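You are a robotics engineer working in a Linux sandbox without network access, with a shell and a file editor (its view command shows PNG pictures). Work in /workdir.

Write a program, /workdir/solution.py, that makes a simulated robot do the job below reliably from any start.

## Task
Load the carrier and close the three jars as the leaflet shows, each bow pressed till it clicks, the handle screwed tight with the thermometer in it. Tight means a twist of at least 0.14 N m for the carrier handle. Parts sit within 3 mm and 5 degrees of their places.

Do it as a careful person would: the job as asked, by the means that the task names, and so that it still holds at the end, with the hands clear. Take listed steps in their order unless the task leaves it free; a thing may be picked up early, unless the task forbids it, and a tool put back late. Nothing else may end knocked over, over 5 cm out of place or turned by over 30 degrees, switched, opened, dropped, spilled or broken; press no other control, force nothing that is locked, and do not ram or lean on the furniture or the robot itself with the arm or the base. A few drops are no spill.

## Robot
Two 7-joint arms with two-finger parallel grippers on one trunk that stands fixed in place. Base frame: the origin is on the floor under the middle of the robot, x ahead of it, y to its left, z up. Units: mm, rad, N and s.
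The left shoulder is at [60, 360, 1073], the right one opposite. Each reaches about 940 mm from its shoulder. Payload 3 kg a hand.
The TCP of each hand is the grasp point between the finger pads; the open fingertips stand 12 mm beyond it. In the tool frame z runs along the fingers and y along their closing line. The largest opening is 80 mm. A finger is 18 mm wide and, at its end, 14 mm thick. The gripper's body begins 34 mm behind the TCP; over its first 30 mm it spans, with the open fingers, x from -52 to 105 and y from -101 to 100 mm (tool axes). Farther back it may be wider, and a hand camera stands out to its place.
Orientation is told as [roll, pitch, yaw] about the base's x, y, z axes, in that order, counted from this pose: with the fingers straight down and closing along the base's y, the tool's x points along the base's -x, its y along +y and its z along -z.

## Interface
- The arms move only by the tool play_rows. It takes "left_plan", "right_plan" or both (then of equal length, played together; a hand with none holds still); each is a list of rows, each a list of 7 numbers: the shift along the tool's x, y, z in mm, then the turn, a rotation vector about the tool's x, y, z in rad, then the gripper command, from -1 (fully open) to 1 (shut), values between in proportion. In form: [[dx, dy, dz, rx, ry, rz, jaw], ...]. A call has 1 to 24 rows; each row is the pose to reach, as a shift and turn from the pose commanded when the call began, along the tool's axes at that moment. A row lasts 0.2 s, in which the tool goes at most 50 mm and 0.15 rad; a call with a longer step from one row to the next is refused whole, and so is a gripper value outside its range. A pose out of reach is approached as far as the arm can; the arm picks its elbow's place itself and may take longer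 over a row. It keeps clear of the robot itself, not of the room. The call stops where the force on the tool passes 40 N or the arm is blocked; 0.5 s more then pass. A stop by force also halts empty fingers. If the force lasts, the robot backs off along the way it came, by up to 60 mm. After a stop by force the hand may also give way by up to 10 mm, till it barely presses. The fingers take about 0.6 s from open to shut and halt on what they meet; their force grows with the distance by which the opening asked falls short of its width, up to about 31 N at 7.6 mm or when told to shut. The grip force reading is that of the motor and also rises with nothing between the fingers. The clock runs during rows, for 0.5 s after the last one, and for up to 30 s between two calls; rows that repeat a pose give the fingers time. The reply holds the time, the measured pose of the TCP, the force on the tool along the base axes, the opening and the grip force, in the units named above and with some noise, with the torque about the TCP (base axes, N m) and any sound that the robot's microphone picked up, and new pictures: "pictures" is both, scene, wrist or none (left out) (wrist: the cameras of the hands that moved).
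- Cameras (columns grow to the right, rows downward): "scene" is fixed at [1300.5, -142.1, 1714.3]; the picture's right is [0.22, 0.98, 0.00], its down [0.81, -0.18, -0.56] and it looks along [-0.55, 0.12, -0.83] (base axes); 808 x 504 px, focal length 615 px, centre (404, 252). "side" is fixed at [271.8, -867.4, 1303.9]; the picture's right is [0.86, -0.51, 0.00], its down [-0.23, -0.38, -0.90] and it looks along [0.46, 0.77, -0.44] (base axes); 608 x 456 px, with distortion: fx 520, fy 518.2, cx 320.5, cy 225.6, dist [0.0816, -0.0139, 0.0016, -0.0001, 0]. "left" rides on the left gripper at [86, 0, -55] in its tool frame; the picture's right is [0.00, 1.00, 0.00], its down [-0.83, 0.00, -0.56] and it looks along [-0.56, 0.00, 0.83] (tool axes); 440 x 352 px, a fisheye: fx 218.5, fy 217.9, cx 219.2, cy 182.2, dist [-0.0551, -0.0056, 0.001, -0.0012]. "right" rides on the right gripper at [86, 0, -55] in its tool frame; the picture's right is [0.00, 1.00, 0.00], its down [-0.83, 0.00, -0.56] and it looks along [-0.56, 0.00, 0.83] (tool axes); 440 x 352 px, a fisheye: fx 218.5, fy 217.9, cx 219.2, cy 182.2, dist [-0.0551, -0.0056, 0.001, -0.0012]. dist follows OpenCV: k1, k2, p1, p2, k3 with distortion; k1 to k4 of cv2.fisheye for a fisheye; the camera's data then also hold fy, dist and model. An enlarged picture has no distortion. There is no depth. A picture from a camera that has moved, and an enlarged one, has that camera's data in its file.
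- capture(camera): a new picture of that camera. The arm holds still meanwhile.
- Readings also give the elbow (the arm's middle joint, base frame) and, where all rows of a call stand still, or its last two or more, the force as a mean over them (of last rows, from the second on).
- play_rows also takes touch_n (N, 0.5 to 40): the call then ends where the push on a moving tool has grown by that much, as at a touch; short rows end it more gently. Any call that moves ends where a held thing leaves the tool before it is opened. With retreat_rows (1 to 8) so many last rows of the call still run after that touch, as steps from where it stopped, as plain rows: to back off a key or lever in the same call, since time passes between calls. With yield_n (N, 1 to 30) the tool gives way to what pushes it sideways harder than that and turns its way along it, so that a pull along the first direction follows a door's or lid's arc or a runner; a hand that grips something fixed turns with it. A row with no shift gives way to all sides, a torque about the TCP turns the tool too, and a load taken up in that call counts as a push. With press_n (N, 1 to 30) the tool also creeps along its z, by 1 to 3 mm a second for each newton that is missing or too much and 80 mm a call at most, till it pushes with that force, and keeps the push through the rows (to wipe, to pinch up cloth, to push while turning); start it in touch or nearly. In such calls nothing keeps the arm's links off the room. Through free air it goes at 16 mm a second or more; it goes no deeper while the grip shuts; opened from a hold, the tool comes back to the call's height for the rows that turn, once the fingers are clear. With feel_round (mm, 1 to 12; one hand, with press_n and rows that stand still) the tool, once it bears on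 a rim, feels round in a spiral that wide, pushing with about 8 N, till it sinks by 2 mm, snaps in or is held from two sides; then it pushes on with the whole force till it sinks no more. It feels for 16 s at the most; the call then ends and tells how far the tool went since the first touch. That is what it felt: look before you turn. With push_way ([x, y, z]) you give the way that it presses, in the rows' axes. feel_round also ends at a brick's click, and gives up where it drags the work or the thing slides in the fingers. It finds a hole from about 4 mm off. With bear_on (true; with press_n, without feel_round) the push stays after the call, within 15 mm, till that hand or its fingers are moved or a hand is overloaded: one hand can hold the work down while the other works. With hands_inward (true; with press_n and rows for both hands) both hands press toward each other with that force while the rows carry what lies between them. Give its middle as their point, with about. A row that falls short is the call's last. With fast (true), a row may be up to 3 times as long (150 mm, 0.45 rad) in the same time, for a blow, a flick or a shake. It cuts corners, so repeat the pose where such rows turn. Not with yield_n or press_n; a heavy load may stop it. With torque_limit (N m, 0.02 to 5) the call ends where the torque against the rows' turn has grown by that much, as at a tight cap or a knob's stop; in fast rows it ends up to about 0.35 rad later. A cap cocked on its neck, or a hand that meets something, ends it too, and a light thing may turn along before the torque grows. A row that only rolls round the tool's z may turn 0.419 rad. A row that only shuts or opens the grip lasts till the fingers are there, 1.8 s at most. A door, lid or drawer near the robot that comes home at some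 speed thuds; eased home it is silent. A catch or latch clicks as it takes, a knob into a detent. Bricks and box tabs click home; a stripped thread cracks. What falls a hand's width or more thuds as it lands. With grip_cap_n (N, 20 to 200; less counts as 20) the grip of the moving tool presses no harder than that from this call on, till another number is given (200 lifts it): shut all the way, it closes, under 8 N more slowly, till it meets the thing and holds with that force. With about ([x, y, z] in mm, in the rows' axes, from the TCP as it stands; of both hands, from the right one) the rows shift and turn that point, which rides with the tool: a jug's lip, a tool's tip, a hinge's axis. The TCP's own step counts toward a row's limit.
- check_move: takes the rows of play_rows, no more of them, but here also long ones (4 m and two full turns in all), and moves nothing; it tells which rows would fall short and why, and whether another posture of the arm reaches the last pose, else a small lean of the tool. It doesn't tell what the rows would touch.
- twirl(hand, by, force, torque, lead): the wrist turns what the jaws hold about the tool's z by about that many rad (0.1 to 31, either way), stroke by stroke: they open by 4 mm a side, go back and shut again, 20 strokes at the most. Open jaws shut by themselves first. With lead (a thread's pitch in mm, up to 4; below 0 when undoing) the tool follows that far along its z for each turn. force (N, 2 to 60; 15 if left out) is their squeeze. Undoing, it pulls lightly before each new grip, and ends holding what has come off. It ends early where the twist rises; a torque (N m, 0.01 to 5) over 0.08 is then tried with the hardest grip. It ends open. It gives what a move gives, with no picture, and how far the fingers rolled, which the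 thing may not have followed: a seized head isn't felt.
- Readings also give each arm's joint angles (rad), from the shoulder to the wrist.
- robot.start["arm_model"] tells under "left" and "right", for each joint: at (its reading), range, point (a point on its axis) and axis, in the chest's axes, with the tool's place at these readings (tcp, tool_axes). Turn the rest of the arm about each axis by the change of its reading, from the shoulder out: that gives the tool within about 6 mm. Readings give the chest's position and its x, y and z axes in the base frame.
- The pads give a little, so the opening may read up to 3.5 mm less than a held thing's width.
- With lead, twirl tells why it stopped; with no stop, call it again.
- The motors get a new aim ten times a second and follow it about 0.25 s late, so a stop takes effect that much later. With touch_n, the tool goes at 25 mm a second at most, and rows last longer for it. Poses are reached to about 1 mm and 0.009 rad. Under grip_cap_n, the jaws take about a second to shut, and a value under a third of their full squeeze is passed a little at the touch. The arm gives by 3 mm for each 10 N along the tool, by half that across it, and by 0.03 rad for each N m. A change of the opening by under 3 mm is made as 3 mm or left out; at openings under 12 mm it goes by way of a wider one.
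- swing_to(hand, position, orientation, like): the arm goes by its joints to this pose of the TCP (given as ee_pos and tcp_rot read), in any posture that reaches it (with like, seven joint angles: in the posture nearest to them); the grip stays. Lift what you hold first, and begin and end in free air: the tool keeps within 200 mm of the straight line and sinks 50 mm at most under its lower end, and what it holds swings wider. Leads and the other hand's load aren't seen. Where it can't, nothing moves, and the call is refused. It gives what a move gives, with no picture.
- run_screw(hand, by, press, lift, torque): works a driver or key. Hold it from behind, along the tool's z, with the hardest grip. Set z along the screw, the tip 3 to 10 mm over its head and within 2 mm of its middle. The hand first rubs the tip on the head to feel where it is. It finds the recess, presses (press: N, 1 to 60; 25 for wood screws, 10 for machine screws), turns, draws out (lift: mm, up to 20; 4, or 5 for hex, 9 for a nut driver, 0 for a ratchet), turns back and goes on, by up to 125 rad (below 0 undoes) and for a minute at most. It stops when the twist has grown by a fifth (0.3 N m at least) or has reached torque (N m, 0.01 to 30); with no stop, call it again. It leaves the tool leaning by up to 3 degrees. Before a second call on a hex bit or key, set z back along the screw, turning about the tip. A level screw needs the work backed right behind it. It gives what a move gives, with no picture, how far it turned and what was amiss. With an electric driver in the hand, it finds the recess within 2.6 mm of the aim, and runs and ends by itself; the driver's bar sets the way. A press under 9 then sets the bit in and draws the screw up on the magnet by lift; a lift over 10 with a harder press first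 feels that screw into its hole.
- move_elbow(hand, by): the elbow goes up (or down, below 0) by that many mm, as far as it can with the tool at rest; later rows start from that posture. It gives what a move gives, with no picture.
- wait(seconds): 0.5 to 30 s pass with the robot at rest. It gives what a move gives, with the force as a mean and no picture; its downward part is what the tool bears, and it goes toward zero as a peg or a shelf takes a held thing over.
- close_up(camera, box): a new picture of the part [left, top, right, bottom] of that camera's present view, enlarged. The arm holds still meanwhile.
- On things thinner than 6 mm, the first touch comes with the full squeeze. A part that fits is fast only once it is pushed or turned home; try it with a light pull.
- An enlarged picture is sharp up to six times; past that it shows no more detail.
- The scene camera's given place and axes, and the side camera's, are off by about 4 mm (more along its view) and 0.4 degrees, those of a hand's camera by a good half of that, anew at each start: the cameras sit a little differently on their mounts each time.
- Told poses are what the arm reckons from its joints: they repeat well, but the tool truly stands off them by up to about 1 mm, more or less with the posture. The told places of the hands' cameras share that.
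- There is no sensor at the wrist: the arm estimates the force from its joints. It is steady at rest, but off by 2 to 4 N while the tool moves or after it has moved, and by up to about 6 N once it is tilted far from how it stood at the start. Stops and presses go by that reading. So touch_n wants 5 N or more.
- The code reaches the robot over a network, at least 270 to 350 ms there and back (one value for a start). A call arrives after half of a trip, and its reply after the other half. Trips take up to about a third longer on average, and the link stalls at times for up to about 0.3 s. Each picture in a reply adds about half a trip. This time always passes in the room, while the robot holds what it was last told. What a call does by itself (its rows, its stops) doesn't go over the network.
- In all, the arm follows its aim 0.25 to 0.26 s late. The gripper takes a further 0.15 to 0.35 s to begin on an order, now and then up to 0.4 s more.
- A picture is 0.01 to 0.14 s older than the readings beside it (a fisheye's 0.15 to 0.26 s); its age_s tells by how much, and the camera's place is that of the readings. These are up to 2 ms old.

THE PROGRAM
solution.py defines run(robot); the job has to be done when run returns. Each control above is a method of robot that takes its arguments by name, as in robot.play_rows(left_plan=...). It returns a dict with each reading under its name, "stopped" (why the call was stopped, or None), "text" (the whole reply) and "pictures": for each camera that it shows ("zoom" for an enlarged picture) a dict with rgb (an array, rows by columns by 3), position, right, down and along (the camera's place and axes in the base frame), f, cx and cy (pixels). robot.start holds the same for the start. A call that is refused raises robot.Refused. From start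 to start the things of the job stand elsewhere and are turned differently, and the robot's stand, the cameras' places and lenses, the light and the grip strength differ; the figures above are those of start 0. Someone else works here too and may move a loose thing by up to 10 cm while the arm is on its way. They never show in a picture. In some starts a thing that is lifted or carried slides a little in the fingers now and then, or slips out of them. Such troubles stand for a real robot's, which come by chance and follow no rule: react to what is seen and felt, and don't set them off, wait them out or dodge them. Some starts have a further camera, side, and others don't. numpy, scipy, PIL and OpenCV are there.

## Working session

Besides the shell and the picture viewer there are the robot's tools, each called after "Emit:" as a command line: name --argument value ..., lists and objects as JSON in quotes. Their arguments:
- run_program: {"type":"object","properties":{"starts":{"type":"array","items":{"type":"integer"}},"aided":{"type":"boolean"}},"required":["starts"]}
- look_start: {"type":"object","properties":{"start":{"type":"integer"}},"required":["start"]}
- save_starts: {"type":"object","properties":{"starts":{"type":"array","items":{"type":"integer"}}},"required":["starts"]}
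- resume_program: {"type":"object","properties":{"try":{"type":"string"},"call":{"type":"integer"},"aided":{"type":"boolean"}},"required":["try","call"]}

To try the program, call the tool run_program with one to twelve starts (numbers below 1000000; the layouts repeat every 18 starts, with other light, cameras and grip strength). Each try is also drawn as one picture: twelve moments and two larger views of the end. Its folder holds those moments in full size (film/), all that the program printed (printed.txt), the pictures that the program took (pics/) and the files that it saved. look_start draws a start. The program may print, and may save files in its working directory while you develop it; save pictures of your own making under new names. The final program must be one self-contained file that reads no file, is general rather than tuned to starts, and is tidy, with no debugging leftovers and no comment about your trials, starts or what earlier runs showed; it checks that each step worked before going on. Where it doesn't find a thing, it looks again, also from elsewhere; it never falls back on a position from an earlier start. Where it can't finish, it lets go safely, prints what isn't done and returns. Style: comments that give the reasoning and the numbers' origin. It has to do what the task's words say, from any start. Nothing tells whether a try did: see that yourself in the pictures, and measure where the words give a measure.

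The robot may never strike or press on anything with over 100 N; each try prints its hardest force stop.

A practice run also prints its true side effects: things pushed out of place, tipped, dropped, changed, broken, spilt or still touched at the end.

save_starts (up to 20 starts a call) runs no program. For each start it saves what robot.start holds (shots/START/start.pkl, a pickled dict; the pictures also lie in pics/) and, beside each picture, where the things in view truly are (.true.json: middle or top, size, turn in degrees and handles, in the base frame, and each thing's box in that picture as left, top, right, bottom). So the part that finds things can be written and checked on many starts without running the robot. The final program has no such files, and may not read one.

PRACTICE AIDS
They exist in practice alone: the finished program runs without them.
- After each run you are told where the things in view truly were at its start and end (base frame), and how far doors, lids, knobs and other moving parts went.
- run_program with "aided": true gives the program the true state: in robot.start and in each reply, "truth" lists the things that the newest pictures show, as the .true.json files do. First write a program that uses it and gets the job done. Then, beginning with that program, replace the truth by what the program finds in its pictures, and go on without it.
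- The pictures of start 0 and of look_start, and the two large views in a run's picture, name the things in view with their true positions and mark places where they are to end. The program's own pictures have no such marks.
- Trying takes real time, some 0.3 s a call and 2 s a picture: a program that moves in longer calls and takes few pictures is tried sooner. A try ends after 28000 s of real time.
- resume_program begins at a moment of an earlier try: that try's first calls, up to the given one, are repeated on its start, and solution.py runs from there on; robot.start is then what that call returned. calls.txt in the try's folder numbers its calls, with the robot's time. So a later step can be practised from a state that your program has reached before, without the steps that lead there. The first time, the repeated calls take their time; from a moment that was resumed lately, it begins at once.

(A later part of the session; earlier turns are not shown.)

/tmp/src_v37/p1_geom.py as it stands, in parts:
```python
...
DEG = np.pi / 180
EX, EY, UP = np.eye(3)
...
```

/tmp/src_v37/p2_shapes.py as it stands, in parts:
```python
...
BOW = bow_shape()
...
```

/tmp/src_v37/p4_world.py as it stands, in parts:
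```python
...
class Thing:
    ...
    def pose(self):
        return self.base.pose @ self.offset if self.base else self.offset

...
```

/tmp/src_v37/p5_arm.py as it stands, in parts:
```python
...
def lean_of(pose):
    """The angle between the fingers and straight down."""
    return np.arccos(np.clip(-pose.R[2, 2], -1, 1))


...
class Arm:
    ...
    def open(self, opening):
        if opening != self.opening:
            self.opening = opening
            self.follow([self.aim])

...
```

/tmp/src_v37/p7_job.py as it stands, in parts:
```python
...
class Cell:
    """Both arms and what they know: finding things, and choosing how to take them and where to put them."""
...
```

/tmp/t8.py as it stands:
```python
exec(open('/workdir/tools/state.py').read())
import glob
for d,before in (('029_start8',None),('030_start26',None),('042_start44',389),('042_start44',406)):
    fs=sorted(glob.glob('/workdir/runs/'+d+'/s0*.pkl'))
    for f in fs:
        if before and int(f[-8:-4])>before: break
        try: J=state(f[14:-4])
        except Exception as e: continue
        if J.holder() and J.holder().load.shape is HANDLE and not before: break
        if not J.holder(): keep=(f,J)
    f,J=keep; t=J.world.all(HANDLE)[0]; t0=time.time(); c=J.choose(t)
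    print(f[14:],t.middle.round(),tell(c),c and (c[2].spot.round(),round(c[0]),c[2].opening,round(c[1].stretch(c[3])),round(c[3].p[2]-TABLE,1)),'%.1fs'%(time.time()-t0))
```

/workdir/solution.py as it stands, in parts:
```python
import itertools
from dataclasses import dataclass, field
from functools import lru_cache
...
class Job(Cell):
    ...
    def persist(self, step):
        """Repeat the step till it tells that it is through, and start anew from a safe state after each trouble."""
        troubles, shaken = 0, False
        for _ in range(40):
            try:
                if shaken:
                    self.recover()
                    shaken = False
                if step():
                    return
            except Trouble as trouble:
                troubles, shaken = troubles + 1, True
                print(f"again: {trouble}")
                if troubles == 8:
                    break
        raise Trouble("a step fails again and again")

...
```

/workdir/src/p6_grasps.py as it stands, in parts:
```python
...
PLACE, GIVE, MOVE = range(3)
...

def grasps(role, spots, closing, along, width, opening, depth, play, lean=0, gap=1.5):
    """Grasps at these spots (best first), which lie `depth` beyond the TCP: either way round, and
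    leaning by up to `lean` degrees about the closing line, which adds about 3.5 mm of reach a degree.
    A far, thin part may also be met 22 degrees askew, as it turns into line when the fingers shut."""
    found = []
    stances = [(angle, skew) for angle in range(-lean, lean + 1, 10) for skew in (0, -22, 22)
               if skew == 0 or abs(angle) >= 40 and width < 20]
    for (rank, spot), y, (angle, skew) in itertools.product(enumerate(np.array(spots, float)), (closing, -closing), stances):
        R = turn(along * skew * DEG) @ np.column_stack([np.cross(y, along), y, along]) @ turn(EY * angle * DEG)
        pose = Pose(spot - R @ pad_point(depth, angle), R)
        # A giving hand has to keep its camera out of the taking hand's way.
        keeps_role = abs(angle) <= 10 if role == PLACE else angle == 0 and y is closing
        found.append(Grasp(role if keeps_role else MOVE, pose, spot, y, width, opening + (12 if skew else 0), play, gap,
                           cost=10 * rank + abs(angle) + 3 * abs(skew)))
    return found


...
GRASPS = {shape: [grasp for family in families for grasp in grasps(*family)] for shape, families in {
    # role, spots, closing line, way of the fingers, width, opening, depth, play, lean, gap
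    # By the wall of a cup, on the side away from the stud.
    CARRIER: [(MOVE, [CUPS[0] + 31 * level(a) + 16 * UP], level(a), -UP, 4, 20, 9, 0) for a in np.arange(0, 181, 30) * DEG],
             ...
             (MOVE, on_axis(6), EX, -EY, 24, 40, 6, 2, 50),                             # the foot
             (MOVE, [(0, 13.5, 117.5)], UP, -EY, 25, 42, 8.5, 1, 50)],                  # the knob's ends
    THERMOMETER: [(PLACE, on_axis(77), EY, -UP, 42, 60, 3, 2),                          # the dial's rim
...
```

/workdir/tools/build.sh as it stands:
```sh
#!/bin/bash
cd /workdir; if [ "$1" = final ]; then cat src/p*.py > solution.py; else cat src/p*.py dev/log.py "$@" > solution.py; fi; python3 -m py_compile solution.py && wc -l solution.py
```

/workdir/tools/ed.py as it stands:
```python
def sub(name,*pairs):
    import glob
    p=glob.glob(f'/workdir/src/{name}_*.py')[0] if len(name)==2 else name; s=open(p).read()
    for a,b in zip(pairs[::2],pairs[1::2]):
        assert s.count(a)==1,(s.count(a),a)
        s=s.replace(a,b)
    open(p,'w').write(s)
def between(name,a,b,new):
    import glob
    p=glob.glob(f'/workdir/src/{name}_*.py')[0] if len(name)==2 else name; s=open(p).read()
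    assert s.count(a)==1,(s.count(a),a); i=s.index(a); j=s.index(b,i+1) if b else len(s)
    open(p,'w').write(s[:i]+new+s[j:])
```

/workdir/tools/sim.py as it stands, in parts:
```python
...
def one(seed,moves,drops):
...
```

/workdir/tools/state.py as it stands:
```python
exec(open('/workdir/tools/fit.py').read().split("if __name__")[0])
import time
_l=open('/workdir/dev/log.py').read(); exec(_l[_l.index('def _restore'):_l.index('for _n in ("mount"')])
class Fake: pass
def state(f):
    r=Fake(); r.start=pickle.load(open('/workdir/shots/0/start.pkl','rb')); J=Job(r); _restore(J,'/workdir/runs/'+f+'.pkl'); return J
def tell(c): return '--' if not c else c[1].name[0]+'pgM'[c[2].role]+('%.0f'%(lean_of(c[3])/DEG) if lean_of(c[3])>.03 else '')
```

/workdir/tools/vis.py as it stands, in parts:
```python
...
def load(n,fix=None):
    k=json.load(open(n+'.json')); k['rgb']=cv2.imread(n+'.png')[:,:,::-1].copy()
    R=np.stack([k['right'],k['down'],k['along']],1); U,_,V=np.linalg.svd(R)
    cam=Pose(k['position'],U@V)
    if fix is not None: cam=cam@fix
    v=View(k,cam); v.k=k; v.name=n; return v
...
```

```bash
cd /workdir; cut -c1-200 runs/043_start44/log.txt | head -50
```

```text
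    c386 t=751 l move_elbow {'hand': 'left', 'by': 300} p=[621.2, 539.1, 999.7] r=[0.0, 0.0, -90.0] F=[0.1, 0.3, 0.4] Tz=-0.1 w=79.7 J=[0.2, 0.3, -1.8]  left hand out of reach, approached as far as th
pick handle@[869.0, -81.0, 761.0]
    c387 t=755 r 12  p=[825.4, -78.2, 860.6] r=[-23.0, -2.0, 111.0] F=[3.0, -1.1, -1.5] Tz=0.15 w=32.2 J=[1.0, -0.3, -1.8]  
  v001 handle loose=[4.0, 1.5, 4.0, 4.0, 4.0, 0.0] m=0.77/1.0 at=[868.8, -82.1, 759.2] d=[-0.6, -1.2, -2.0] rot=[-4.4, -1.6, -0.2] 0.8s
  v001 handle loose=[4.0, 1.5, 4.0, 4.0, 4.0, 0.0] m=0.64/1.0 at=[869.6, -80.9, 755.5] d=[0.3, 0.0, 0.7] rot=[-1.7, -0.7, 0.7] 0.7s
    c389 t=758 r 1  p=[859.7, -62.5, 852.3] r=[-22.0, 3.0, 110.0] F=[1.3, -2.1, -1.9] Tz=0.18 w=32.2 J=[1.2, -0.3, -1.7]  
    c390 t=762 r 8 {'touch_n': 8} p=[859.3, -62.5, 776.4] r=[-22.0, 3.0, 110.0] F=[0.5, -1.3, -1.7] Tz=0.27 w=32.2 J=[1.3, -0.3, -1.7]  
    c391 t=764 r 4 {'touch_n': 8} p=[859.3, -61.9, 764.0] r=[-22.0, 3.0, 110.0] F=[1.8, -2.6, -1.9] Tz=0.33 w=32.2 J=[1.4, -0.3, -1.7]  
  v002 handle loose=[2.0, 1.5, 2.0, 2.0, 2.0, 0.0] m=0.81/1.0 at=[868.9, -82.0, 758.8] d=[0.1, 0.1, -0.4] rot=[0.3, 0.1, 0.1] 0.4s
    c393 t=766 r 1  p=[859.5, -62.0, 764.0] r=[-22.0, 3.0, 110.0] F=[1.9, -2.5, -1.9] Tz=0.34 w=14.4 J=[1.4, -0.3, -1.7]  
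  GOT handle@[869.0, -82.0, 759.0] right role=1 spot=[0.0, 0.0, 86.0] lean=23 w=14.4 in tool [0.3, 0.0, 6.3]
hand_over right
    c394 t=772 r 20  p=[707.7, 212.2, 863.5] r=[-4.0, -38.0, 95.0] F=[1.6, -2.3, -3.4] Tz=0.37 w=14.4 J=[1.2, -0.0, -1.4]  
    c395 t=773 r 5  p=[680.2, 259.7, 844.5] r=[-0.0, -45.0, 90.0] F=[1.0, -2.2, -2.5] Tz=0.26 w=14.4 J=[1.3, 0.1, -1.4]  
    c396 t=776 l 1  p=[620.3, 540.4, 999.7] r=[0.0, 0.0, -90.0] F=[-0.2, 0.5, 0.4] Tz=-0.13 w=49.7 J=[0.2, 0.3, -1.8]  
    c397 t=778 l 7  p=[679.5, 332.3, 908.0] r=[0.0, -45.0, -90.0] F=[0.7, 0.7, 4.7] Tz=-0.34 w=49.7 J=[0.6, 0.5, -2.1]  
sight_held left handle@[680.0, 249.0, 824.0]
  v003 handle loose=[2.0, 3.0, 3.0, 2.5, 1.5, 0.0] m=0.74/1.0 at=[678.9, 250.7, 822.6] d=[-1.5, 1.8, -0.9] rot=[0.3, 0.3, -0.3] 0.7s
  v003 handle loose=[5.0, 7.5, 7.5, 6.3, 3.8, 0.0] m=0.75/1.0 at=[678.9, 250.9, 822.7] d=[-1.5, 2.0, -0.9] rot=[0.3, 0.3, -0.3] 1.8s
    c399 t=782 l 1  p=[679.0, 310.0, 881.8] r=[0.0, -45.0, -91.0] F=[0.9, 0.3, 3.2] Tz=-0.18 w=49.7 J=[0.6, 0.5, -2.1]  
    c400 t=784 l 1  p=[678.9, 309.5, 881.3] r=[-1.0, -44.0, -90.0] F=[1.1, 0.3, 2.6] Tz=-0.14 w=49.7 J=[0.6, 0.5, -2.1]  
    c401 t=785 l 1  p=[679.5, 308.8, 881.1] r=[-1.0, -44.0, -90.0] F=[0.7, 0.6, 3.0] Tz=-0.14 w=49.7 J=[0.6, 0.5, -2.1]  
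    c402 t=787 l 7 {'touch_n': 8} p=[678.8, 291.4, 863.2] r=[0.0, -45.0, -91.0] F=[0.2, 1.1, 4.7] Tz=-0.13 w=49.7 J=[0.7, 0.6, -2.1]  
    c403 t=788 l 1  p=[679.2, 291.7, 863.4] r=[0.0, -45.0, -91.0] F=[2.5, 0.9, 4.7] Tz=-0.04 w=30.7 J=[0.7, 0.6, -2.1]  
    c404 t=790 r 1  p=[680.0, 260.4, 843.9] r=[-0.0, -45.0, 90.0] F=[2.2, -1.3, -1.9] Tz=0.27 w=42.5 J=[1.3, 0.1, -1.4]  
    c405 t=791 r 2  p=[679.7, 218.1, 886.6] r=[-0.0, -45.0, 90.0] F=[1.1, -2.2, -0.9] Tz=0.24 w=42.5 J=[1.0, 0.1, -1.5]  
    c406 t=796 r 20  p=[626.7, -464.0, 989.9] r=[0.0, -5.0, 90.0] F=[-1.1, -0.4, -3.8] Tz=0.18 w=42.5 J=[0.2, -0.4, -1.9]  
    c407 t=798 r 2  p=[620.6, -539.7, 1000.1] r=[0.0, -0.0, 90.0] F=[-1.0, -1.5, -3.6] Tz=0.08 w=42.5 J=[0.2, -0.5, -2.0]  
put_on left handle
    c408 t=803 l 19  p=[681.1, 21.5, 962.8] r=[0.0, -0.0, -73.0] F=[0.9, 0.7, 0.3] Tz=-0.1 w=30.7 J=[0.6, 0.2, -0.7]  
  v004 carrier loose=[3.0, 3.0, 0.7, 0.0, 0.0, 2.0] m=0.97/1.0 at=[680.8, 21.2, 752.0] d=[-1.0, -0.0, -0.2] rot=[0.0, 0.0, -0.4] 0.3s
sight_held left handle@[681.0, 21.0, 905.0]
  v005 handle loose=[2.0, 1.0, 2.0, 1.5, 2.5, 0.0] m=0.78/1.0 at=[681.0, 22.2, 903.9] d=[-0.2, 0.8, -1.4] rot=[-0.3, -0.2, -0.0] 0.7s
    c411 t=806 l 1  p=[681.1, 19.8, 962.4] r=[-0.0, 0.0, -73.0] F=[0.5, 1.4, 0.1] Tz=0.06 w=30.7 J=[0.6, 0.2, -0.7]  
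    c412 t=810 l 7 {'touch_n': 8} p=[680.9, 20.4, 894.9] r=[-0.0, 0.0, -73.0] F=[-2.1, 0.6, 0.3] Tz=0.04 w=30.7 J=[0.7, 0.2, -0.7]  
    c413 t=811 l 1  p=[681.0, 20.5, 891.4] r=[-0.0, 0.0, -73.0] F=[-1.0, 0.1, 1.2] Tz=-0.1 w=30.7 J=[0.7, 0.2, -0.7]  
    c414 t=812 l 1  p=[681.1, 20.6, 891.0] r=[-0.0, 0.0, -73.0] F=[-0.8, 0.2, 1.1] Tz=-0.05 w=30.7 J=[0.7, 0.2, -0.7]  
insert left  
    c415 t=814 l 8 {'touch_n': 6} p=[681.1, 20.5, 882.6] r=[-0.0, 0.0, -73.0] F=[0.3, 0.1, 2.3] Tz=0.07 w=30.7 J=[0.7, 0.2, -0.7] STOP stopped in row 6 (left hand): the force on the tool changed by as
screw left handle
    c416 t=858 l twirl {'hand': 'left', 'by': 12, 'force': 25, 'torque': 0.2, 'lead': 1.25} p=[681.0, 19.0, 880.0] r=[-1.0, 0.0, 139.0] F=[0.1, 0.8, 0.3] Tz=-0.07 w=47.3 J=[0.8, 0.7, -3.0]  fingers ro
    c417 t=911 l twirl {'hand': 'left', 'by': 12, 'force': 25, 'torque': 0.2, 'lead': 1.25} p=[681.1, 19.1, 876.6] r=[-0.0, 1.0, 171.0] F=[-0.6, -0.2, 1.3] Tz=-0.08 w=47.3 J=[0.8, 0.6, -2.5]  fingers 
    c418 t=926 l twirl {'hand': 'left', 'by': 12, 'force': 25, 'torque': 0.2, 'lead': 1.25} p=[680.9, 19.3, 876.8] r=[0.0, 2.0, 179.0] F=[0.4, -0.2, 0.7] Tz=0.0 w=47.3 J=[0.8, 0.6, -2.4] STOP the twis
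    c419 t=928 l 1  p=[680.9, 19.3, 876.8] r=[0.0, 2.0, 179.0] F=[0.4, -0.3, 0.7] Tz=-0.02 w=50.4 J=[0.8, 0.6, -2.4]  
    c420 t=929 l 2  p=[680.9, 20.1, 917.1] r=[0.0, 2.0, 179.0] F=[-0.2, -0.5, -1.2] Tz=-0.19 w=50.4 J=[0.7, 0.6, -2.4]  
  v006 carrier loose=[3.0, 3.0, 0.7, 0.0, 0.0, 2.0] m=0.91/1.0 at=[680.7, 21.3, 752.0] d=[-0.2, 0.1, -0.0] rot=[0.0, -0.0, -0.2] 0.3s
    c422 t=934 l 16  p=[680.8, 20.9, 905.1] r=[-0.0, -0.0, -73.0] F=[0.7, 0.4, 0.7] Tz=0.0 w=50.4 J=[0.7, 0.3, -0.7]  
    c423 t=936 l 6 {'touch_n': 8} p=[680.9, 20.8, 875.5] r=[-0.0, -0.0, -73.0] F=[-0.3, 0.1, 1.8] Tz=-0.04 w=50.4 J=[0.7, 0.2, -0.7]  
tighten left 
    c424 t=938 l 1  p=[680.6, 20.6, 875.6] r=[-0.0, -0.0, -73.0] F=[-1.1, -0.1, 1.7] Tz=-0.11 w=31.7 J=[0.7, 0.2, -0.7]  
```

```bash
cd /workdir; nproc; diff -r src /tmp/src_v37 && echo same_v37; tools/build.sh; (for a in "0 7" "8 15" "16 23" "24 31"; do C=1 timeout 560 python3 tools/sim.py $a 2 2 > /tmp/sim_$(echo $a | tr ' ' _).txt 2>&1 & done; wait); cat /tmp/sim_0_7.txt /tmp/sim_8_15.txt /tmp/sim_16_23.txt /tmp/sim_24_31.txt | cut -c1-330
```

```text
2
same_v37
1934 solution.py
0 ok 345 picks 23 49s ['drop lid [ 661. -354.  755.] z1.0', 'move jar [763. 260. 778.]', 'drop ring [ 798. -167.  742.] z1.0', 'move lid [611. 483. 747.]'] []
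1 ok 352 picks 23 50s ['move jar [713. 472. 778.]', 'drop lid [ 736. -283.  755.] z1.0', 'move lid [799. 270. 747.]', 'drop bow [ 600. -251.  754.] z0.0'] []
2 ok 351 picks 23 52s ['drop jar [879. 272. 778.] z1.0', 'move ring [ 637. -222.  750.]', 'drop bow [852. 240. 760.] z1.0', 'move bow [847. 293. 746.]'] []
3 ok 332 picks 22 36s ['drop ring [ 622. -150.  759.] z1.0', 'drop bow [715. 528. 746.] z0.0', 'move bow [652. 498. 746.]', 'move bow [798. 355. 746.]'] []
4 FAIL 398 picks 35 210s ['drop ring [ 787. -168.  759.] z1.0', 'move ring [ 733. -182.  759.]', 'move bow [703. 173. 746.]', 'drop bow [768. 269. 760.] z-1.0'] ['bow r811 dc350 z747 up0.0']
5 ok 333 picks 22 22s ['move ring [ 710. -221.  750.]', 'drop lid [560. 396. 747.] z1.0', 'move bow [783. 315. 746.]', 'drop bow [768. 566. 746.] z0.0'] []
6 FAIL 452 picks 20 22s ['drop jar [ 611. -645.  778.] z1.0', 'move ring [ 726. -304.  759.]', 'drop ring [ 849. -303.  759.] z1.0'] ['no handle is to be seen']
7 ok 340 picks 23 39s ['move jar [708. 244. 778.]', 'drop ring [ 670. -112.  759.] z1.0', 'move lid [674. 261. 747.]', 'drop lid [702.  87. 752.] z1.0'] []
8 ok 318 picks 22 41s ['move lid [815. 578. 747.]', 'drop lid [791. 407. 747.] z1.0', 'drop bow [670. 260. 760.] z1.0', 'move bow [928. 336. 746.]'] []
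src:771: UserWarning: Gimbal lock detected. Setting third angle to zero since it is not possible to uniquely determine all angles.
9 ok 358 picks 23 58s ['drop lid [640. -72. 747.] z1.0', 'move jar [626.  72. 778.]', 'move ring [ 731. -316.  759.]', 'drop lid [ 625. -567.  747.] z-1.0'] []
10 FAIL 454 picks 21 39s ['move ring [ 799. -190.  759.]', 'move bow [636. 211. 746.]', 'drop bow [644. 233. 746.] z0.0', 'drop bow [780. 218. 762.] z-0.9', 'topple'] ['no handle is to be seen']
11 ok 301 picks 19 34s ['move lid [746. 224. 747.]', 'drop lid [718. 178. 747.] z1.0', 'drop bow [735. 337. 746.] z0.0'] []
12 ok 377 picks 24 45s ['drop jar [785. 179. 769.] z0.0', 'move jar [845. 303. 778.]', 'move lid [ 681. -598.  747.]', 'drop bow [691. 438. 746.] z0.0'] []
13 ok 338 picks 22 46s ['drop jar [727. 189. 769.] z0.0', 'drop ring [ 650. -114.  759.] z1.0', 'move ring [ 754. -161.  759.]', 'move lid [695. 254. 747.]'] []
14 ok 305 picks 19 39s ['drop jar [696. 229. 769.] z0.0', 'move jar [754. 326. 778.]', 'drop jar [768. 393. 778.] z1.0', 'move lid [701. 231. 747.]'] []
15 ok 332 picks 22 43s ['drop jar [846. 224. 778.] z1.0', 'move ring [ 711. -243.  759.]', 'move bow [837. 181. 746.]', 'drop bow [842. 161. 762.] z-0.9', 'topple'] []
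16 ok 319 picks 21 33s ['drop jar [765. 193. 778.] z1.0', 'drop jar [748.  57. 778.] z1.0', 'move bow [673. 287. 746.]', 'move bow [679. 163. 746.]'] []
17 ok 358 picks 23 57s ['move jar [660. 487. 778.]', 'drop jar [ 551. -501.  769.] z0.0', 'move ring [ 600. -214.  759.]', 'drop bow [667. 353. 746.] z0.0'] []
18 ok 336 picks 22 47s ['drop lid [772. 280. 747.] z1.0', 'drop lid [731. 139. 747.] z1.0', 'move bow [626. 371. 746.]'] []
src:771: UserWarning: Gimbal lock detected. Setting third angle to zero since it is not possible to uniquely determine all angles.
19 ok 345 picks 22 38s ['move lid [933. 318. 747.]', 'drop lid [730. 386. 747.] z-1.0', 'move bow [606. 470. 746.]', 'drop bow [661. 345. 746.] z0.0'] []
20 ok 319 picks 21 45s ['move jar [ 550. -178.  778.]', 'drop jar [ 646. -519.  778.] z1.0', 'move lid [927. 401. 747.]'] []
21 ok 313 picks 21 41s ['drop jar [678. 216. 778.] z1.0', 'move jar [919. 540. 778.]', 'drop jar [678. 173. 778.] z1.0', 'move bow [785. 259. 746.]'] []
22 ok 338 picks 22 44s ['move jar [872. 194. 778.]', 'move lid [555. 158. 747.]', 'drop bow [736. 201. 746.] z0.0'] []
23 ok 318 picks 20 60s ['move ring [ 628. -196.  759.]', 'drop ring [712. -43. 747.] z1.0', 'drop lid [823. 371. 747.] z1.0'] []
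24 FAIL 453 picks 21 33s ['drop jar [777. -85. 778.] z1.0', 'move jar [850. 335. 778.]', 'drop bow [625. 255. 760.] z1.0'] ['no handle is to be seen']
25 FAIL 220 picks 16 39s ['move jar [701. 326. 778.]', 'move jar [689. 423. 778.]', 'drop jar [615. 399. 778.] z1.0'] ['there is no way to take the bow', 'bow r867 dc306 z746 up0.0']
26 ok 352 picks 24 52s ['drop ring [ 656. -124.  759.] z1.0', 'drop lid [778. 234. 747.] z1.0', 'move lid [763. 185. 747.]', 'move bow [555. 575. 746.]'] []
27 ok 370 picks 25 49s ['move lid [845. -26. 747.]', 'drop jar [702. 146. 778.] z1.0', 'drop jar [761.  51. 778.] z1.0', 'move ring [ 716. -435.  750.]'] []
28 FAIL 443 picks 20 65s ['drop bow [650. -18. 760.] z-1.0', 'move bow [ 552. -493.  746.]', 'drop bow [ 640. -473.  746.] z0.0'] ['no handle is to be seen']
29 ok 330 picks 22 38s ['drop ring [ 815. -165.  759.] z1.0', 'drop lid [778. 383. 747.] z-1.0', 'move lid [709. 403. 747.]', 'move bow [594. 328. 746.]'] []
30 ok 324 picks 21 43s ['drop bow [ 612. -184.  746.] z0.0', 'drop lid [695. 218. 747.] z1.0', 'move bow [ 587. -141.  746.]', 'move bow [680. 137. 746.]'] []
31 ok 373 picks 25 60s ['drop jar [592. 417. 778.] z1.0', 'drop ring [607.   6. 747.] z1.0', 'move ring [ 663. -170.  759.]', 'move bow [753. 522. 746.]'] []
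```

```bash
cd /workdir; (V=1 timeout 500 python3 tools/sim.py 4 4 2 2 > /tmp/s4.txt 2>&1 &) ; V=1 timeout 500 python3 tools/sim.py 25 25 2 2 2>&1 | tail -22 | cut -c1-200; sleep 90; tail -32 /tmp/s4.txt | cut -c1-200
```

```text
pick left jar [615. 399. 778.] lean 0
pick left jar [760. 620. 778.] lean 0
pick right ring [ 680. -160.  759.] lean 0
pick right ring [ 770. -169.  759.] lean 0
pick right ring [ 860. -179.  759.] lean 0
pick left lid [626. 244. 747.] lean 0
pick left lid [676. 166. 747.] lean 0
pick left lid [827. 254. 747.] lean 0
pick left bow [736. 468. 746.] lean 0
pick left bow [836. 459. 747.] lean 0
again: the jar isn't between the fingers
again: the jar isn't between the fingers
again: the jar slipped from the left hand
again: there is no way to take the bow
again: there is no way to take the bow
again: there is no way to take the bow
again: there is no way to take the bow
again: there is no way to take the bow
again: there is no way to take the bow
again: there is no way to take the bow
again: there is no way to take the bow
25 FAIL 220 picks 16 16s ['move jar [701. 326. 778.]', 'move jar [689. 423. 778.]', 'drop jar [615. 399. 778.] z1.0'] ['bow r867 dc306 z746 up0.0']
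pick right ring [ 638. -187.  759.] lean 0
pick right ring [ 726. -198.  759.] lean 0
pick right ring [ 816. -213.  759.] lean 0
   ! drop ring [ 787. -168.  759.] z1.0
pick right ring [ 787. -168.  759.] lean 0
   ! move ring [ 733. -182.  759.]
pick right ring [ 733. -182.  759.] lean 0
pick left lid [672. 489. 747.] lean 0
pick left lid [638. 293. 747.] lean 0
pick left lid [768. 313. 747.] lean 0
pick left bow [600. 620. 746.] lean 0
pick left bow [642. 202. 747.] lean 0
   ! move bow [703. 173. 746.]
pick left bow [703. 173. 746.] lean 0
   ! drop bow [768. 269. 760.] z-1.0
pick left bow [768. 269. 760.] lean 0
pick left bow [720. 220. 760.] lean 0
pick left bow [720. 220. 760.] lean 0
pick left bow [720. 220. 760.] lean 0
pick left bow [720. 220. 760.] lean 0
pick left bow [720. 220. 760.] lean 0
pick left bow [720. 220. 760.] lean 0
pick left bow [720. 220. 760.] lean 0
pick left bow [720. 220. 760.] lean 0
pick left bow [720. 220. 760.] lean 0
pick left bow [720. 220. 760.] lean 0
pick left bow [720. 220. 760.] lean 0
pick left bow [720. 220. 760.] lean 0
pick left bow [720. 220. 760.] lean 0
pick left bow [720. 220. 760.] lean 0
pick left bow [720. 220. 760.] lean 0
pick left bow [720. 220. 760.] lean 0
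```

```bash
cd /workdir; pkill -f tools/sim.py; python3 - <<'E'
exec(open('tools/ed.py').read())
sub('p6','abs(angle) >= 40 and width < 20]','abs(angle) >= 40 and width < 30]',
 "(MOVE, [(0, 13.5, 117.5)], UP, -EY, 25, 42, 8.5, 1, 50)],                  # the knob's ends",
 "(MOVE, [(0, 13.5, 117.5)], UP, -EY, 25, 42, 8.5, 1, 30)],                  # the knob's ends, never askew")
E
python3 /tmp/t8.py; timeout 200 python3 tools/sim.py 25 25 2 2 2>&1 | tail -2 | cut -c1-250
cat > /tmp/t9.py <<'E'
import sys; sys.argv=['x']
exec(open('/workdir/tools/sim.py').read())
_l=Cell.laying; n=[0]
def lay(self,arm):
    t=_l(self,arm)
    if arm.load.shape is BOW:
        print('laying',arm.grasp.spot,arm.grasp.across,'lean %.0f'%(lean_of(t)/DEG),'bow axes z',(t@arm.load.offset).R[2].round(2),'held',arm.load.pose.R[2].round(2)); n[0]+=1
        if n[0]==3: os._exit(0)
    return t
Cell.laying=lay
one(4,2,2)
E
timeout 300 python3 -u /tmp/t9.py
```

```text
029_start8/s0397.pkl [871. -81. 756.] -- None 1.6s
030_start26/s0033.pkl [870. -81. 761.] rM23 (array([  0.,  14., 118.]), 476, 42, 701, np.float64(42.8)) 0.5s
042_start44/s0385.pkl [869. -81. 761.] rg23 (array([ 0.,  0., 86.]), 298, 32, 709, np.float64(27.2)) 0.4s
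042_start44/s0385.pkl [869. -81. 761.] rg23 (array([ 0.,  0., 86.]), 298, 32, 709, np.float64(27.2)) 0.4s
25 ok 320 picks 21 18s ['move jar [701. 326. 778.]', 'move jar [689. 423. 778.]', 'drop jar [615. 399. 778.] z1.0', 'drop bow [850. 277. 746.] z0.0'] []
```

```bash
cd /workdir; python3 - <<'E'
exec(open('tools/ed.py').read())
sub('p6',"8.5, 1, 30)],                  # the knob's ends, never askew","8.5, 1, 50, 1.5, 0)],          # the knob's ends",
 "play, lean=0, gap=1.5):","play, lean=0, gap=1.5, askew=22):",
 "A far, thin part may also be met 22 degrees askew, as it turns into line when the fingers shut.","A far, thin part may also be met so many degrees askew, as it turns into line when the fingers shut.",
 "for skew in (0, -22, 22)\n","for skew in sorted({0, -askew, askew})\n",
 "depth, play, lean, gap\n","depth, play, lean, gap, askew\n")
E
python3 /tmp/t8.py; sed -i "s/'held',arm.load.pose.R\[2\].round(2))/'held',arm.load.pose.R[2].round(2),file=sys.stderr)/" /tmp/t9.py; timeout 300 python3 -u /tmp/t9.py
```

```text
029_start8/s0397.pkl [871. -81. 756.] rM25 (array([  0.,  14., 118.]), 516, 42, 711, np.float64(36.2)) 1.0s
030_start26/s0033.pkl [870. -81. 761.] rM23 (array([  0.,  14., 118.]), 476, 42, 701, np.float64(42.8)) 0.5s
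042_start44/s0385.pkl [869. -81. 761.] rg23 (array([ 0.,  0., 86.]), 298, 32, 709, np.float64(27.2)) 0.4s
042_start44/s0385.pkl [869. -81. 761.] rg23 (array([ 0.,  0., 86.]), 298, 32, 709, np.float64(27.2)) 0.5slaying [  0.   0. -11.] [1. 0. 0.] lean 0 bow axes z [-0.  1.  0.] held [-0.  1.  0.]
laying [ 30.8   0.  -17. ] [-0. -1. -0.] lean 0 bow axes z [ 0. -0. -1.] held [ 0. -0. -1.]
laying [ 30.8   0.  -17. ] [-0. -1. -0.] lean 0 bow axes z [ 0. -0. -1.] held [ 0. -0. -1.]
```

```bash
cd /workdir; cat tools/slips.py | head -30; python3 tools/slips.py 2>&1 | tail -70 | cut -c1-190; cat tools/sum.sh
```

```text
import glob,re,os,sys
for d in sorted(glob.glob('/workdir/runs/'+(sys.argv[1] if len(sys.argv)>1 else '')+'*')):
    if not os.path.exists(d+'/log.txt'): continue
    L=open(d+'/log.txt').read().split('\n'); got=None
    for i,l in enumerate(L):
        if 'GOT' in l: got=i
        if l.startswith('TROUBLE') and 'slipped' in l and got and not any(x.startswith('DROP') for x in L[got:i]):
            cs=[x for x in L[got:i] if re.match(r'    c\d+',x)]; c=cs[-2] if len(cs)>1 else cs[-1]
            nxt=next((x for x in L[i:] if 'GOT' in x),'')
            f=lambda s,p: (re.search(p,s) or [0,'?'])[1].replace('.0','').replace(' ','')
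            print(d[14:],f(L[got],r'GOT (\w+@\[.*?\])'),f(l,r'in (\w+)'),'calls',len(cs)-1,'rows',f(c,r' [lr] (\d+)'),'stop',f(c,r'stopped in row (\d+)'),f(c,r'p=(\[.*?\])'),'->',f(nxt,r'GOT (\w+@\[.*?\])'))
019_start2 ring@[807,-271,759] put_on calls 1 rows 14 stop 11 [725.6,-134,850.1] -> ring@[776,-170,742]
019_start3 jar@[951,319,779] put_aside calls 1 rows 4 stop 4 [950.7,319.3,886.2] -> ?
025_start11 bow@[607,426,746] hand_over calls 2 rows 13 stop 13 [719.1,199.6,877.9] -> bow@[732,176,746]
025_start11 bow@[600,222,746] hand_over calls 1 rows 18 stop 6 [604.2,227.7,876.8] -> bow@[596,253,746]
025_start14 bow@[584,391,746] put_on calls 14 rows 13 stop ? [583.3,-126.7,888.9] -> ?
025_start16 handle@[621,-562,755] screw calls 27 rows 20 stop 4 [681.3,-19.9,866] -> ?
025_start8 bow@[612,404,746] hand_over calls 1 rows 20 stop 6 [605.1,405.5,878.3] -> bow@[528,419,746]
025_start8 bow@[825,385,746] hand_over calls 1 rows 18 stop 4 [826.2,393.5,842.1] -> bow@[700,520,746]
030_start19 lid@[611,43,748] put_aside calls 1 rows 4 stop 4 [611,43.4,832.1] -> lid@[611,50,748]
030_start19 bow@[779,479,747] hand_over calls 1 rows 20 stop 7 [785.4,477.8,877.7] -> ?
030_start21 jar@[701,561,778] put_on calls 1 rows 20 stop 6 [694.9,511.4,846.9] -> jar@[698,559,778]
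030_start21 jar@[761,580,778] put_on calls 1 rows 20 stop 6 [755.1,522.4,846.8] -> ?
031_start2 jar@[602,480,779] put_on calls 1 rows 20 stop 7 [607.1,385.7,846.3] -> jar@[601,-580,779]
031_start2 jar@[604,-612,778] put_on calls 1 rows 20 stop 5 [605.7,-574.4,845.6] -> jar@[605,-609,779]
031_start2 ring@[717,-273,759] put_on calls 1 rows 12 stop 9 [644.4,-181.1,849.7] -> ring@[680,-214,752]
031_start2 bow@[776,339,746] hand_over calls 1 rows 20 stop 16 [724.6,268.6,877.1] -> bow@[677,371,746]
031_start3 handle@[841,-387,760] hand_over calls 1 rows 20 stop 10 [824,-327.1,911.4] -> handle@[846,-367,759]
031_start7 jar@[821,457,778] put_on calls 1 rows 20 stop 8 [775.6,350.6,846.1] -> jar@[749,327,769]
032_start2 ring@[710,-139,747] put_aside calls 1 rows 4 stop 2 [686.8,-152,762.5] -> ring@[717,-149,742]
033_start2 ring@[676,-190,751] put_on calls 1 rows 16 stop 16 [612.9,-110.2,854.3] -> ring@[807,-271,759]
033_start2 ring@[601,-561,742] put_on calls 2 rows 7 stop 6 [627.6,-81.8,852.6] -> lid@[659,325,748]
033_start2 lid@[678,53,758] put_aside calls 1 rows 4 stop 4 [689,63.4,841.8] -> lid@[679,54,757]
033_start3 jar@[581,14,779] put_aside calls 2 rows 20 stop 9 [612.4,159.9,846.2] -> jar@[668,136,769]
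033_start7 jar@[821,457,779] put_on calls 1 rows 20 stop 10 [761.9,319.7,845.6] -> jar@[847,344,769]
035_start31 lid@[919,373,748] put_aside calls 1 rows 4 stop 4 [906.7,372.6,834.1] -> lid@[928,376,747]
035_start33 ring@[603,-279,759] put_on calls 1 rows 16 stop 12 [608.3,-109.9,849.8] -> ring@[693,-283,759]
035_start34 bow@[585,365,746] hand_over calls 1 rows 20 stop 9 [591.9,348.2,877.7] -> bow@[793,404,746]
035_start37 ring@[805,-158,759] put_on calls 3 rows 2 stop ? [705.3,43.8,841.4] -> lid@[681,334,747]
035_start37 handle@[658,-332,763] put_on calls 12 rows 17 stop 4 [680.1,301.6,962.3] -> handle@[662,288,755]
035_start37 handle@[662,288,755] hand_over calls 1 rows 20 stop 4 [662,293.3,850.2] -> handle@[622,282,754]
035_start40 lid@[631,333,747] put_on calls 1 rows 20 stop 4 [630.6,332.8,841.3] -> lid@[633,335,747]
035_start40 handle@[725,-362,759] hand_over calls 2 rows 18 stop 18 [680.2,260.3,876.8] -> handle@[657,291,754]
035_start41 bow@[739,472,746] hand_over calls 1 rows 20 stop 20 [694.5,332,877.7] -> bow@[647,351,746]
042_start44 handle@[850,-82,757] put_aside calls 1 rows 2 stop 2 [854.3,-29,808.5] -> ?
042_start48 jar@[780,299,778] put_on calls 1 rows 20 stop 8 [739.6,218,882.2] -> jar@[755,250,778]
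042_start48 lid@[780,300,748] put_on calls 4 rows 1 stop 1 [721,39.9,846.1] -> bow@[618,300,746]
#!/bin/bash
# tools/sum.sh RUNPREFIX : troubles and outcome per start
for d in $(ls -d /workdir/runs/$1_start* | sort -V); do echo "== $(basename $d) $(tail -1 $d/printed.txt | cut -c1-120) | maxJ3 $(grep -o 'J=\[[^]]*\]' $d/log.txt | tr -d 'J=[] ' | awk -F, '{a=$2<0?-$2:$2; if(a>m)m=a} END{print m}')"; grep "^TROUBLE\|^Traceback\|^[A-Za-z]*Error" $d/log.txt | cut -c9-150 | head -${2:-5}; done
```

```bash
cd /workdir; python3 - <<'E'
exec(open('tools/ed.py').read())
sub('p1','import itertools\n','''"""Load a jar carrier as its leaflet shows: jars, rubber rings, lids, spring bows, handle, thermometer.

The hand cameras do all the seeing: the outlines of the parts' models are fitted to the edges in
enlarged pictures. After a survey of the table, the carrier is slid to where both arms reach it.
Then its seats are filled in the leaflet's order, and each part is looked at before it counts as
mounted. Every step is chosen anew from what is known, so a part that has slipped or been moved
is simply looked for and taken again.

Units are mm, rad and N, in the robot's base frame.
"""
import itertools
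''')
sub('p8','''    except Trouble as trouble:
        print(f"stopped: {trouble}")
''','''    except Exception as trouble:        # whatever it was, the hands still have to let go
        print(f"stopped: {trouble}")
''')
E
tools/build.sh final; python3 -m pyflakes solution.py 2>&1 | head; python3 -m pycodestyle --max-line-length=135 solution.py 2>&1 | head -20; awk 'length>128{print FILENAME": "FNR": "length}' solution.py; grep -n -B3 -A2 "^# -----" solution.py | cut -c1-90; grep -n -i "start\b\|trial\|debug\|todo\|run [0-9]\|earlier" solution.py | cut -c1-160
```

```text
1848 solution.py
python3.13: No module named pyflakes
python3.13: No module named pycodestyle
solution.py: 341: 139
solution.py: 342: 131
solution.py: 345: 129
solution.py: 655: 130
solution.py: 657: 129
solution.py: 705: 135
solution.py: 1269: 132
solution.py: 1443: 134
solution.py: 1818: 130
17-from scipy.spatial import cKDTree
18-from scipy.spatial.transform import Rotation
19-
20:# ---------------------------------------------------------------- geometry
21-
22-DEG = np.pi / 180
--
174-    return a + (b - a) * (np.arange(n)[:, None] + 0.5) / n, np.tile(unit(b - a), (n, 1
175-
176-
177:# ---------------------------------------------------------------- the parts
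178-# All sizes (mm) are measured in enlarged pictures. A part's frame is that of its plac
179-# finished job: z points up and the origin is the point that it rests on.
--
360-    JAR: aslant(JAR, [("rubber", None)] + marks_of("fruit", *grid([-15, 15], [0], [20,
361-}
362-
363:# ---------------------------------------------------------------- pictures
364-
365-
--
579-    return fits
580-
581-
582:# ---------------------------------------------------------------- what is known of th
583-
584-
--
734-        self.mirages.append(Thing(thing.shape, thing.pose))
735-        self.astray.append(thing)
736-
737:# ---------------------------------------------------------------- the arms
738-
739-DOWN = np.diag([-1.0, 1.0, -1.0])       # the tool's axes at roll, pitch and yaw 0
--
1019-        middle = np.clip((pixels.min(0) + pixels.max(0)) / 2, half, np.array((440, 35
1020-        return self.snap(np.rint([*(middle - half), *(middle + half)]).astype(int).to
1021-
1022:# ---------------------------------------------------------------- grasps and seats
1023-# A part is put in its place from above, with a PLACE grasp. Bows, handle and thermom
1024-# their sides, and after a fall a jar may too, or a lid on its top: one hand picks th
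--
1140-              for shape, z, entry in ((JAR, 5, 15), (RING, 72, 9), (LID, 75, 6), (BOW
1141-    return stacks + [Seat(HANDLE, Pose(13 * UP), 10), Seat(THERMOMETER, Pose(73 * UP)
1142-
1143:# ---------------------------------------------------------------- looking and planni
1144-
1145-MATCH = 0.45        # the least share of an outline that has to show in a close pictu
--
1475-        raise Trouble(f"the {arm.name} hand can't get to the {arm.load.shape.name}'s 
1476-
1477-
1478:# ---------------------------------------------------------------- the job
1479-
1480-
492:def refine(view, shape, guess, loose, pivot, start, slack, screens=()):
495:    pose, axes, scale = start, guess.R, view.scale(guess(shape.middle))
538:            fits = [refine(view, shape, guess, loose, pivot, start, 1.2, screens) for start in (guess, best)]
777:        self.robot, self.readings = robot, dict(robot.start)
1494:        """Repeat the step till it tells that it is through, and start anew from a safe state after each trouble."""
1624:        start = carrier.pose.p
1626:        goals = grid(np.arange(600.0, 760, 10), np.arange(-120.0, 121, 10), [start[2]])
1630:                gaps = [(from_stretch(thing.skin, start, goal).min(), thing) for thing in others]
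1633:                options.append((apart(start, goal) + 100 * len(blockers) + 100 * squeeze, goal, blockers))
1637:        self.lane = (start, goal)
1640:            way = arm.way(tool, tool.moved(goal - start), 15)
```

```bash
cd /workdir; for f in src/p3_vision.py src/p5_arm.py src/p6_grasps.py src/p7_job.py; do sed -i '1i\\' $f; done; tools/build.sh final; awk 'length>120{print FNR": "$0}' solution.py; python3 - <<'E'
import ast,re,collections
s=open('/workdir/solution.py').read(); t=ast.parse(s)
names=[n.name for n in ast.walk(t) if isinstance(n,(ast.FunctionDef,ast.ClassDef))]+[x.id for n in t.body if isinstance(n,ast.Assign) for tg in n.targets for x in ast.walk(tg) if isinstance(x,ast.Name)]
used=collections.Counter([n.id for n in ast.walk(t) if isinstance(n,ast.Name) and isinstance(n.ctx,ast.Load)]+[n.attr for n in ast.walk(t) if isinstance(n,ast.Attribute) and isinstance(n.ctx,ast.Load)])
print('unused',[n for n in names if not used[n] and not n.startswith('__')])
print('attrs unused',{n.attr for n in ast.walk(t) if isinstance(n,ast.Attribute) and isinstance(n.ctx,ast.Store) and not used[n.attr]})
for f in ast.walk(t):
    if isinstance(f,ast.FunctionDef):
        st={n.id for n in ast.walk(f) if isinstance(n,ast.Name) and isinstance(n.ctx,ast.Store)}|{a.arg for a in f.args.args}; ld={n.id for n in ast.walk(f) if isinstance(n,ast.Name) and isinstance(n.ctx,ast.Load)}
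        if st-ld-{'_','self'}: print(f.name,st-ld-{'_','self'})
E
```

```text
1852 solution.py
328:     RING: [Lying(ring_of("rubber", 26, 3) + ring_of("not rubber", 12, 3), 16, UPRIGHT, range(1), (5, 5, 8, 0, 0, 0), 0.8)],
341:           Lying(marks_of("steel", (0, 0, 14), (16, 0, 0), (-16, 0, 0), (26, 0, 0), (-26, 0, 0)), 2,     # on its hump, or hump and shoulder
342:                 UPSIDE_DOWN + [turn(EY * 29 * DEG) @ on_side(-90)], range(0, 360, 6), (5, 5, 3, 0, 0, 5), 0.6, patch=3, reach=12)],
345:                   Lying([("steel", (0, 0, 72))] + ring_of("steel", 15, 72), 10, UPSIDE_DOWN, range(1), (5, 5, 5, 0, 0, 0), 0.6)],
360:     JAR: aslant(JAR, [("rubber", None)] + marks_of("fruit", *grid([-15, 15], [0], [20, 55])), range(0, 106, 15), (3, 19), 0.55),
656:         on_plate = any(apart(carrier.middle, pose(shape.middle)) < PLATE for carrier in self.all(CARRIER) if carrier is not thing)
658:         supports = (([thing], 0), ([other for other in self.things if other.shape is not BOARD], 0), (self.things, 5 * on_plate))
664:                 drops = {round(self.room(flat(shape.skin), np.ones(len(shape.skin)), *support), 1) for support in supports}
702:         found = [(fit.match * fit.shown - lying.match, fit.pose, view) for lying in ways for view, cover in zip(views, covers)
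706:             fits = [refine(view, shape, pose, (2, 2, 2, 1, 1, 1), shape.middle, pose, 3, screens) for view in views if view is not own]
742: CAMERA = Pose((86, 0, -55), np.column_stack([EY, unit(np.array([-0.826, 0, -0.564])), unit(np.array([-0.564, 0, 0.826]))]))
837:         groups = [(pose(finger_points(opening)), margin), (pose(BODY_POINTS), margin + 6), (axis - 60 * UP, margin + 60)]
838:         return np.vstack([points for points, _ in groups]), np.concatenate([np.full(len(p), m, float) for p, m in groups])
850:             room = min(room, self.world.room(points, np.full(len(points), 16.0), [self.load], min(floor, TRAVEL_FLOOR / 2)))
857:         return self.travel_height([pose], opening, TRAVEL_FLOOR if self.world.lacks(JAR) else min(tallest, TRAVEL_FLOOR))
935:         self.glide(*(pose.raised(max(0, z - pose.p[2])) for pose, z in ((self.aim, height), (goal, height), (goal, lowest))))
1062:     for (rank, spot), y, (angle, skew) in itertools.product(enumerate(np.array(spots, float)), (closing, -closing), stances):
1083:     CARRIER: [(MOVE, [CUPS[0] + 31 * level(a) + 16 * UP], level(a), -UP, 4, 20, 9, 0) for a in np.arange(0, 181, 30) * DEG],
1273:             priors = np.column_stack([np.eye(9), TABLE * np.eye(9)[8]]) * np.array([1 / 3] * 3 + [4 / DEG] * 3 + [0, 0, 2])[:, None]
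1334:                 fits += [Fit(fit.pose, fit.match - 0.04) for fit in resting(thing.pose.turned(np.pi * EX, thing.middle))]
1371:                 cost += 150 * sum(apart(tool.p, bad.p) < 15 and angle_between(tool.R, bad.R) < 0.3 for bad in self.failed)
1377:                         options += [(cost + effort + extra, margin, arm, grasp, tool) for margin, extra in ((6, 0), (2, 40))]
1417:         merit = np.minimum(free, 130) - 0.05 * np.hypot(*(places - thing.middle)[:, :2].T) - np.maximum(stretch - 740, 0)
1447:         safety = np.minimum(self.world.inland(places), 150) + np.minimum(np.hypot(*(places - self.the(CARRIER).middle)[:, :2].T), 250)
1448:         for place in places[np.argsort(0.2 * np.abs(places[:, 1]) + 0.1 * places[:, 0] - np.minimum(free, 100) - safety)]:
1465:         options = [(grasp, pose @ spin @ grasp.pose) for spin in shape.spins for grasp in GRASPS[shape] if grasp.role == PLACE]
1574:             self.world.things = self.world.others(others + [seat.thing for other in others for seat in self.pile(other)])
1803:             stopped = arm.follow([arm.aim @ Pose(R=turn(0.03 * k * UP)) for k in range(1, 21)], press_n=10, torque_limit=0.4)
1822:                 miss = max(np.linalg.norm(thing.middle - seated(shape.middle)) / 2.5, shape.askew(thing.pose, seated) / (4 * DEG))
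1837:         for step in (self.recover, lambda: self.holder() and self.put_aside(self.holder()), *(arm.park for arm in self.arms)):
unused []
attrs unused set()
```

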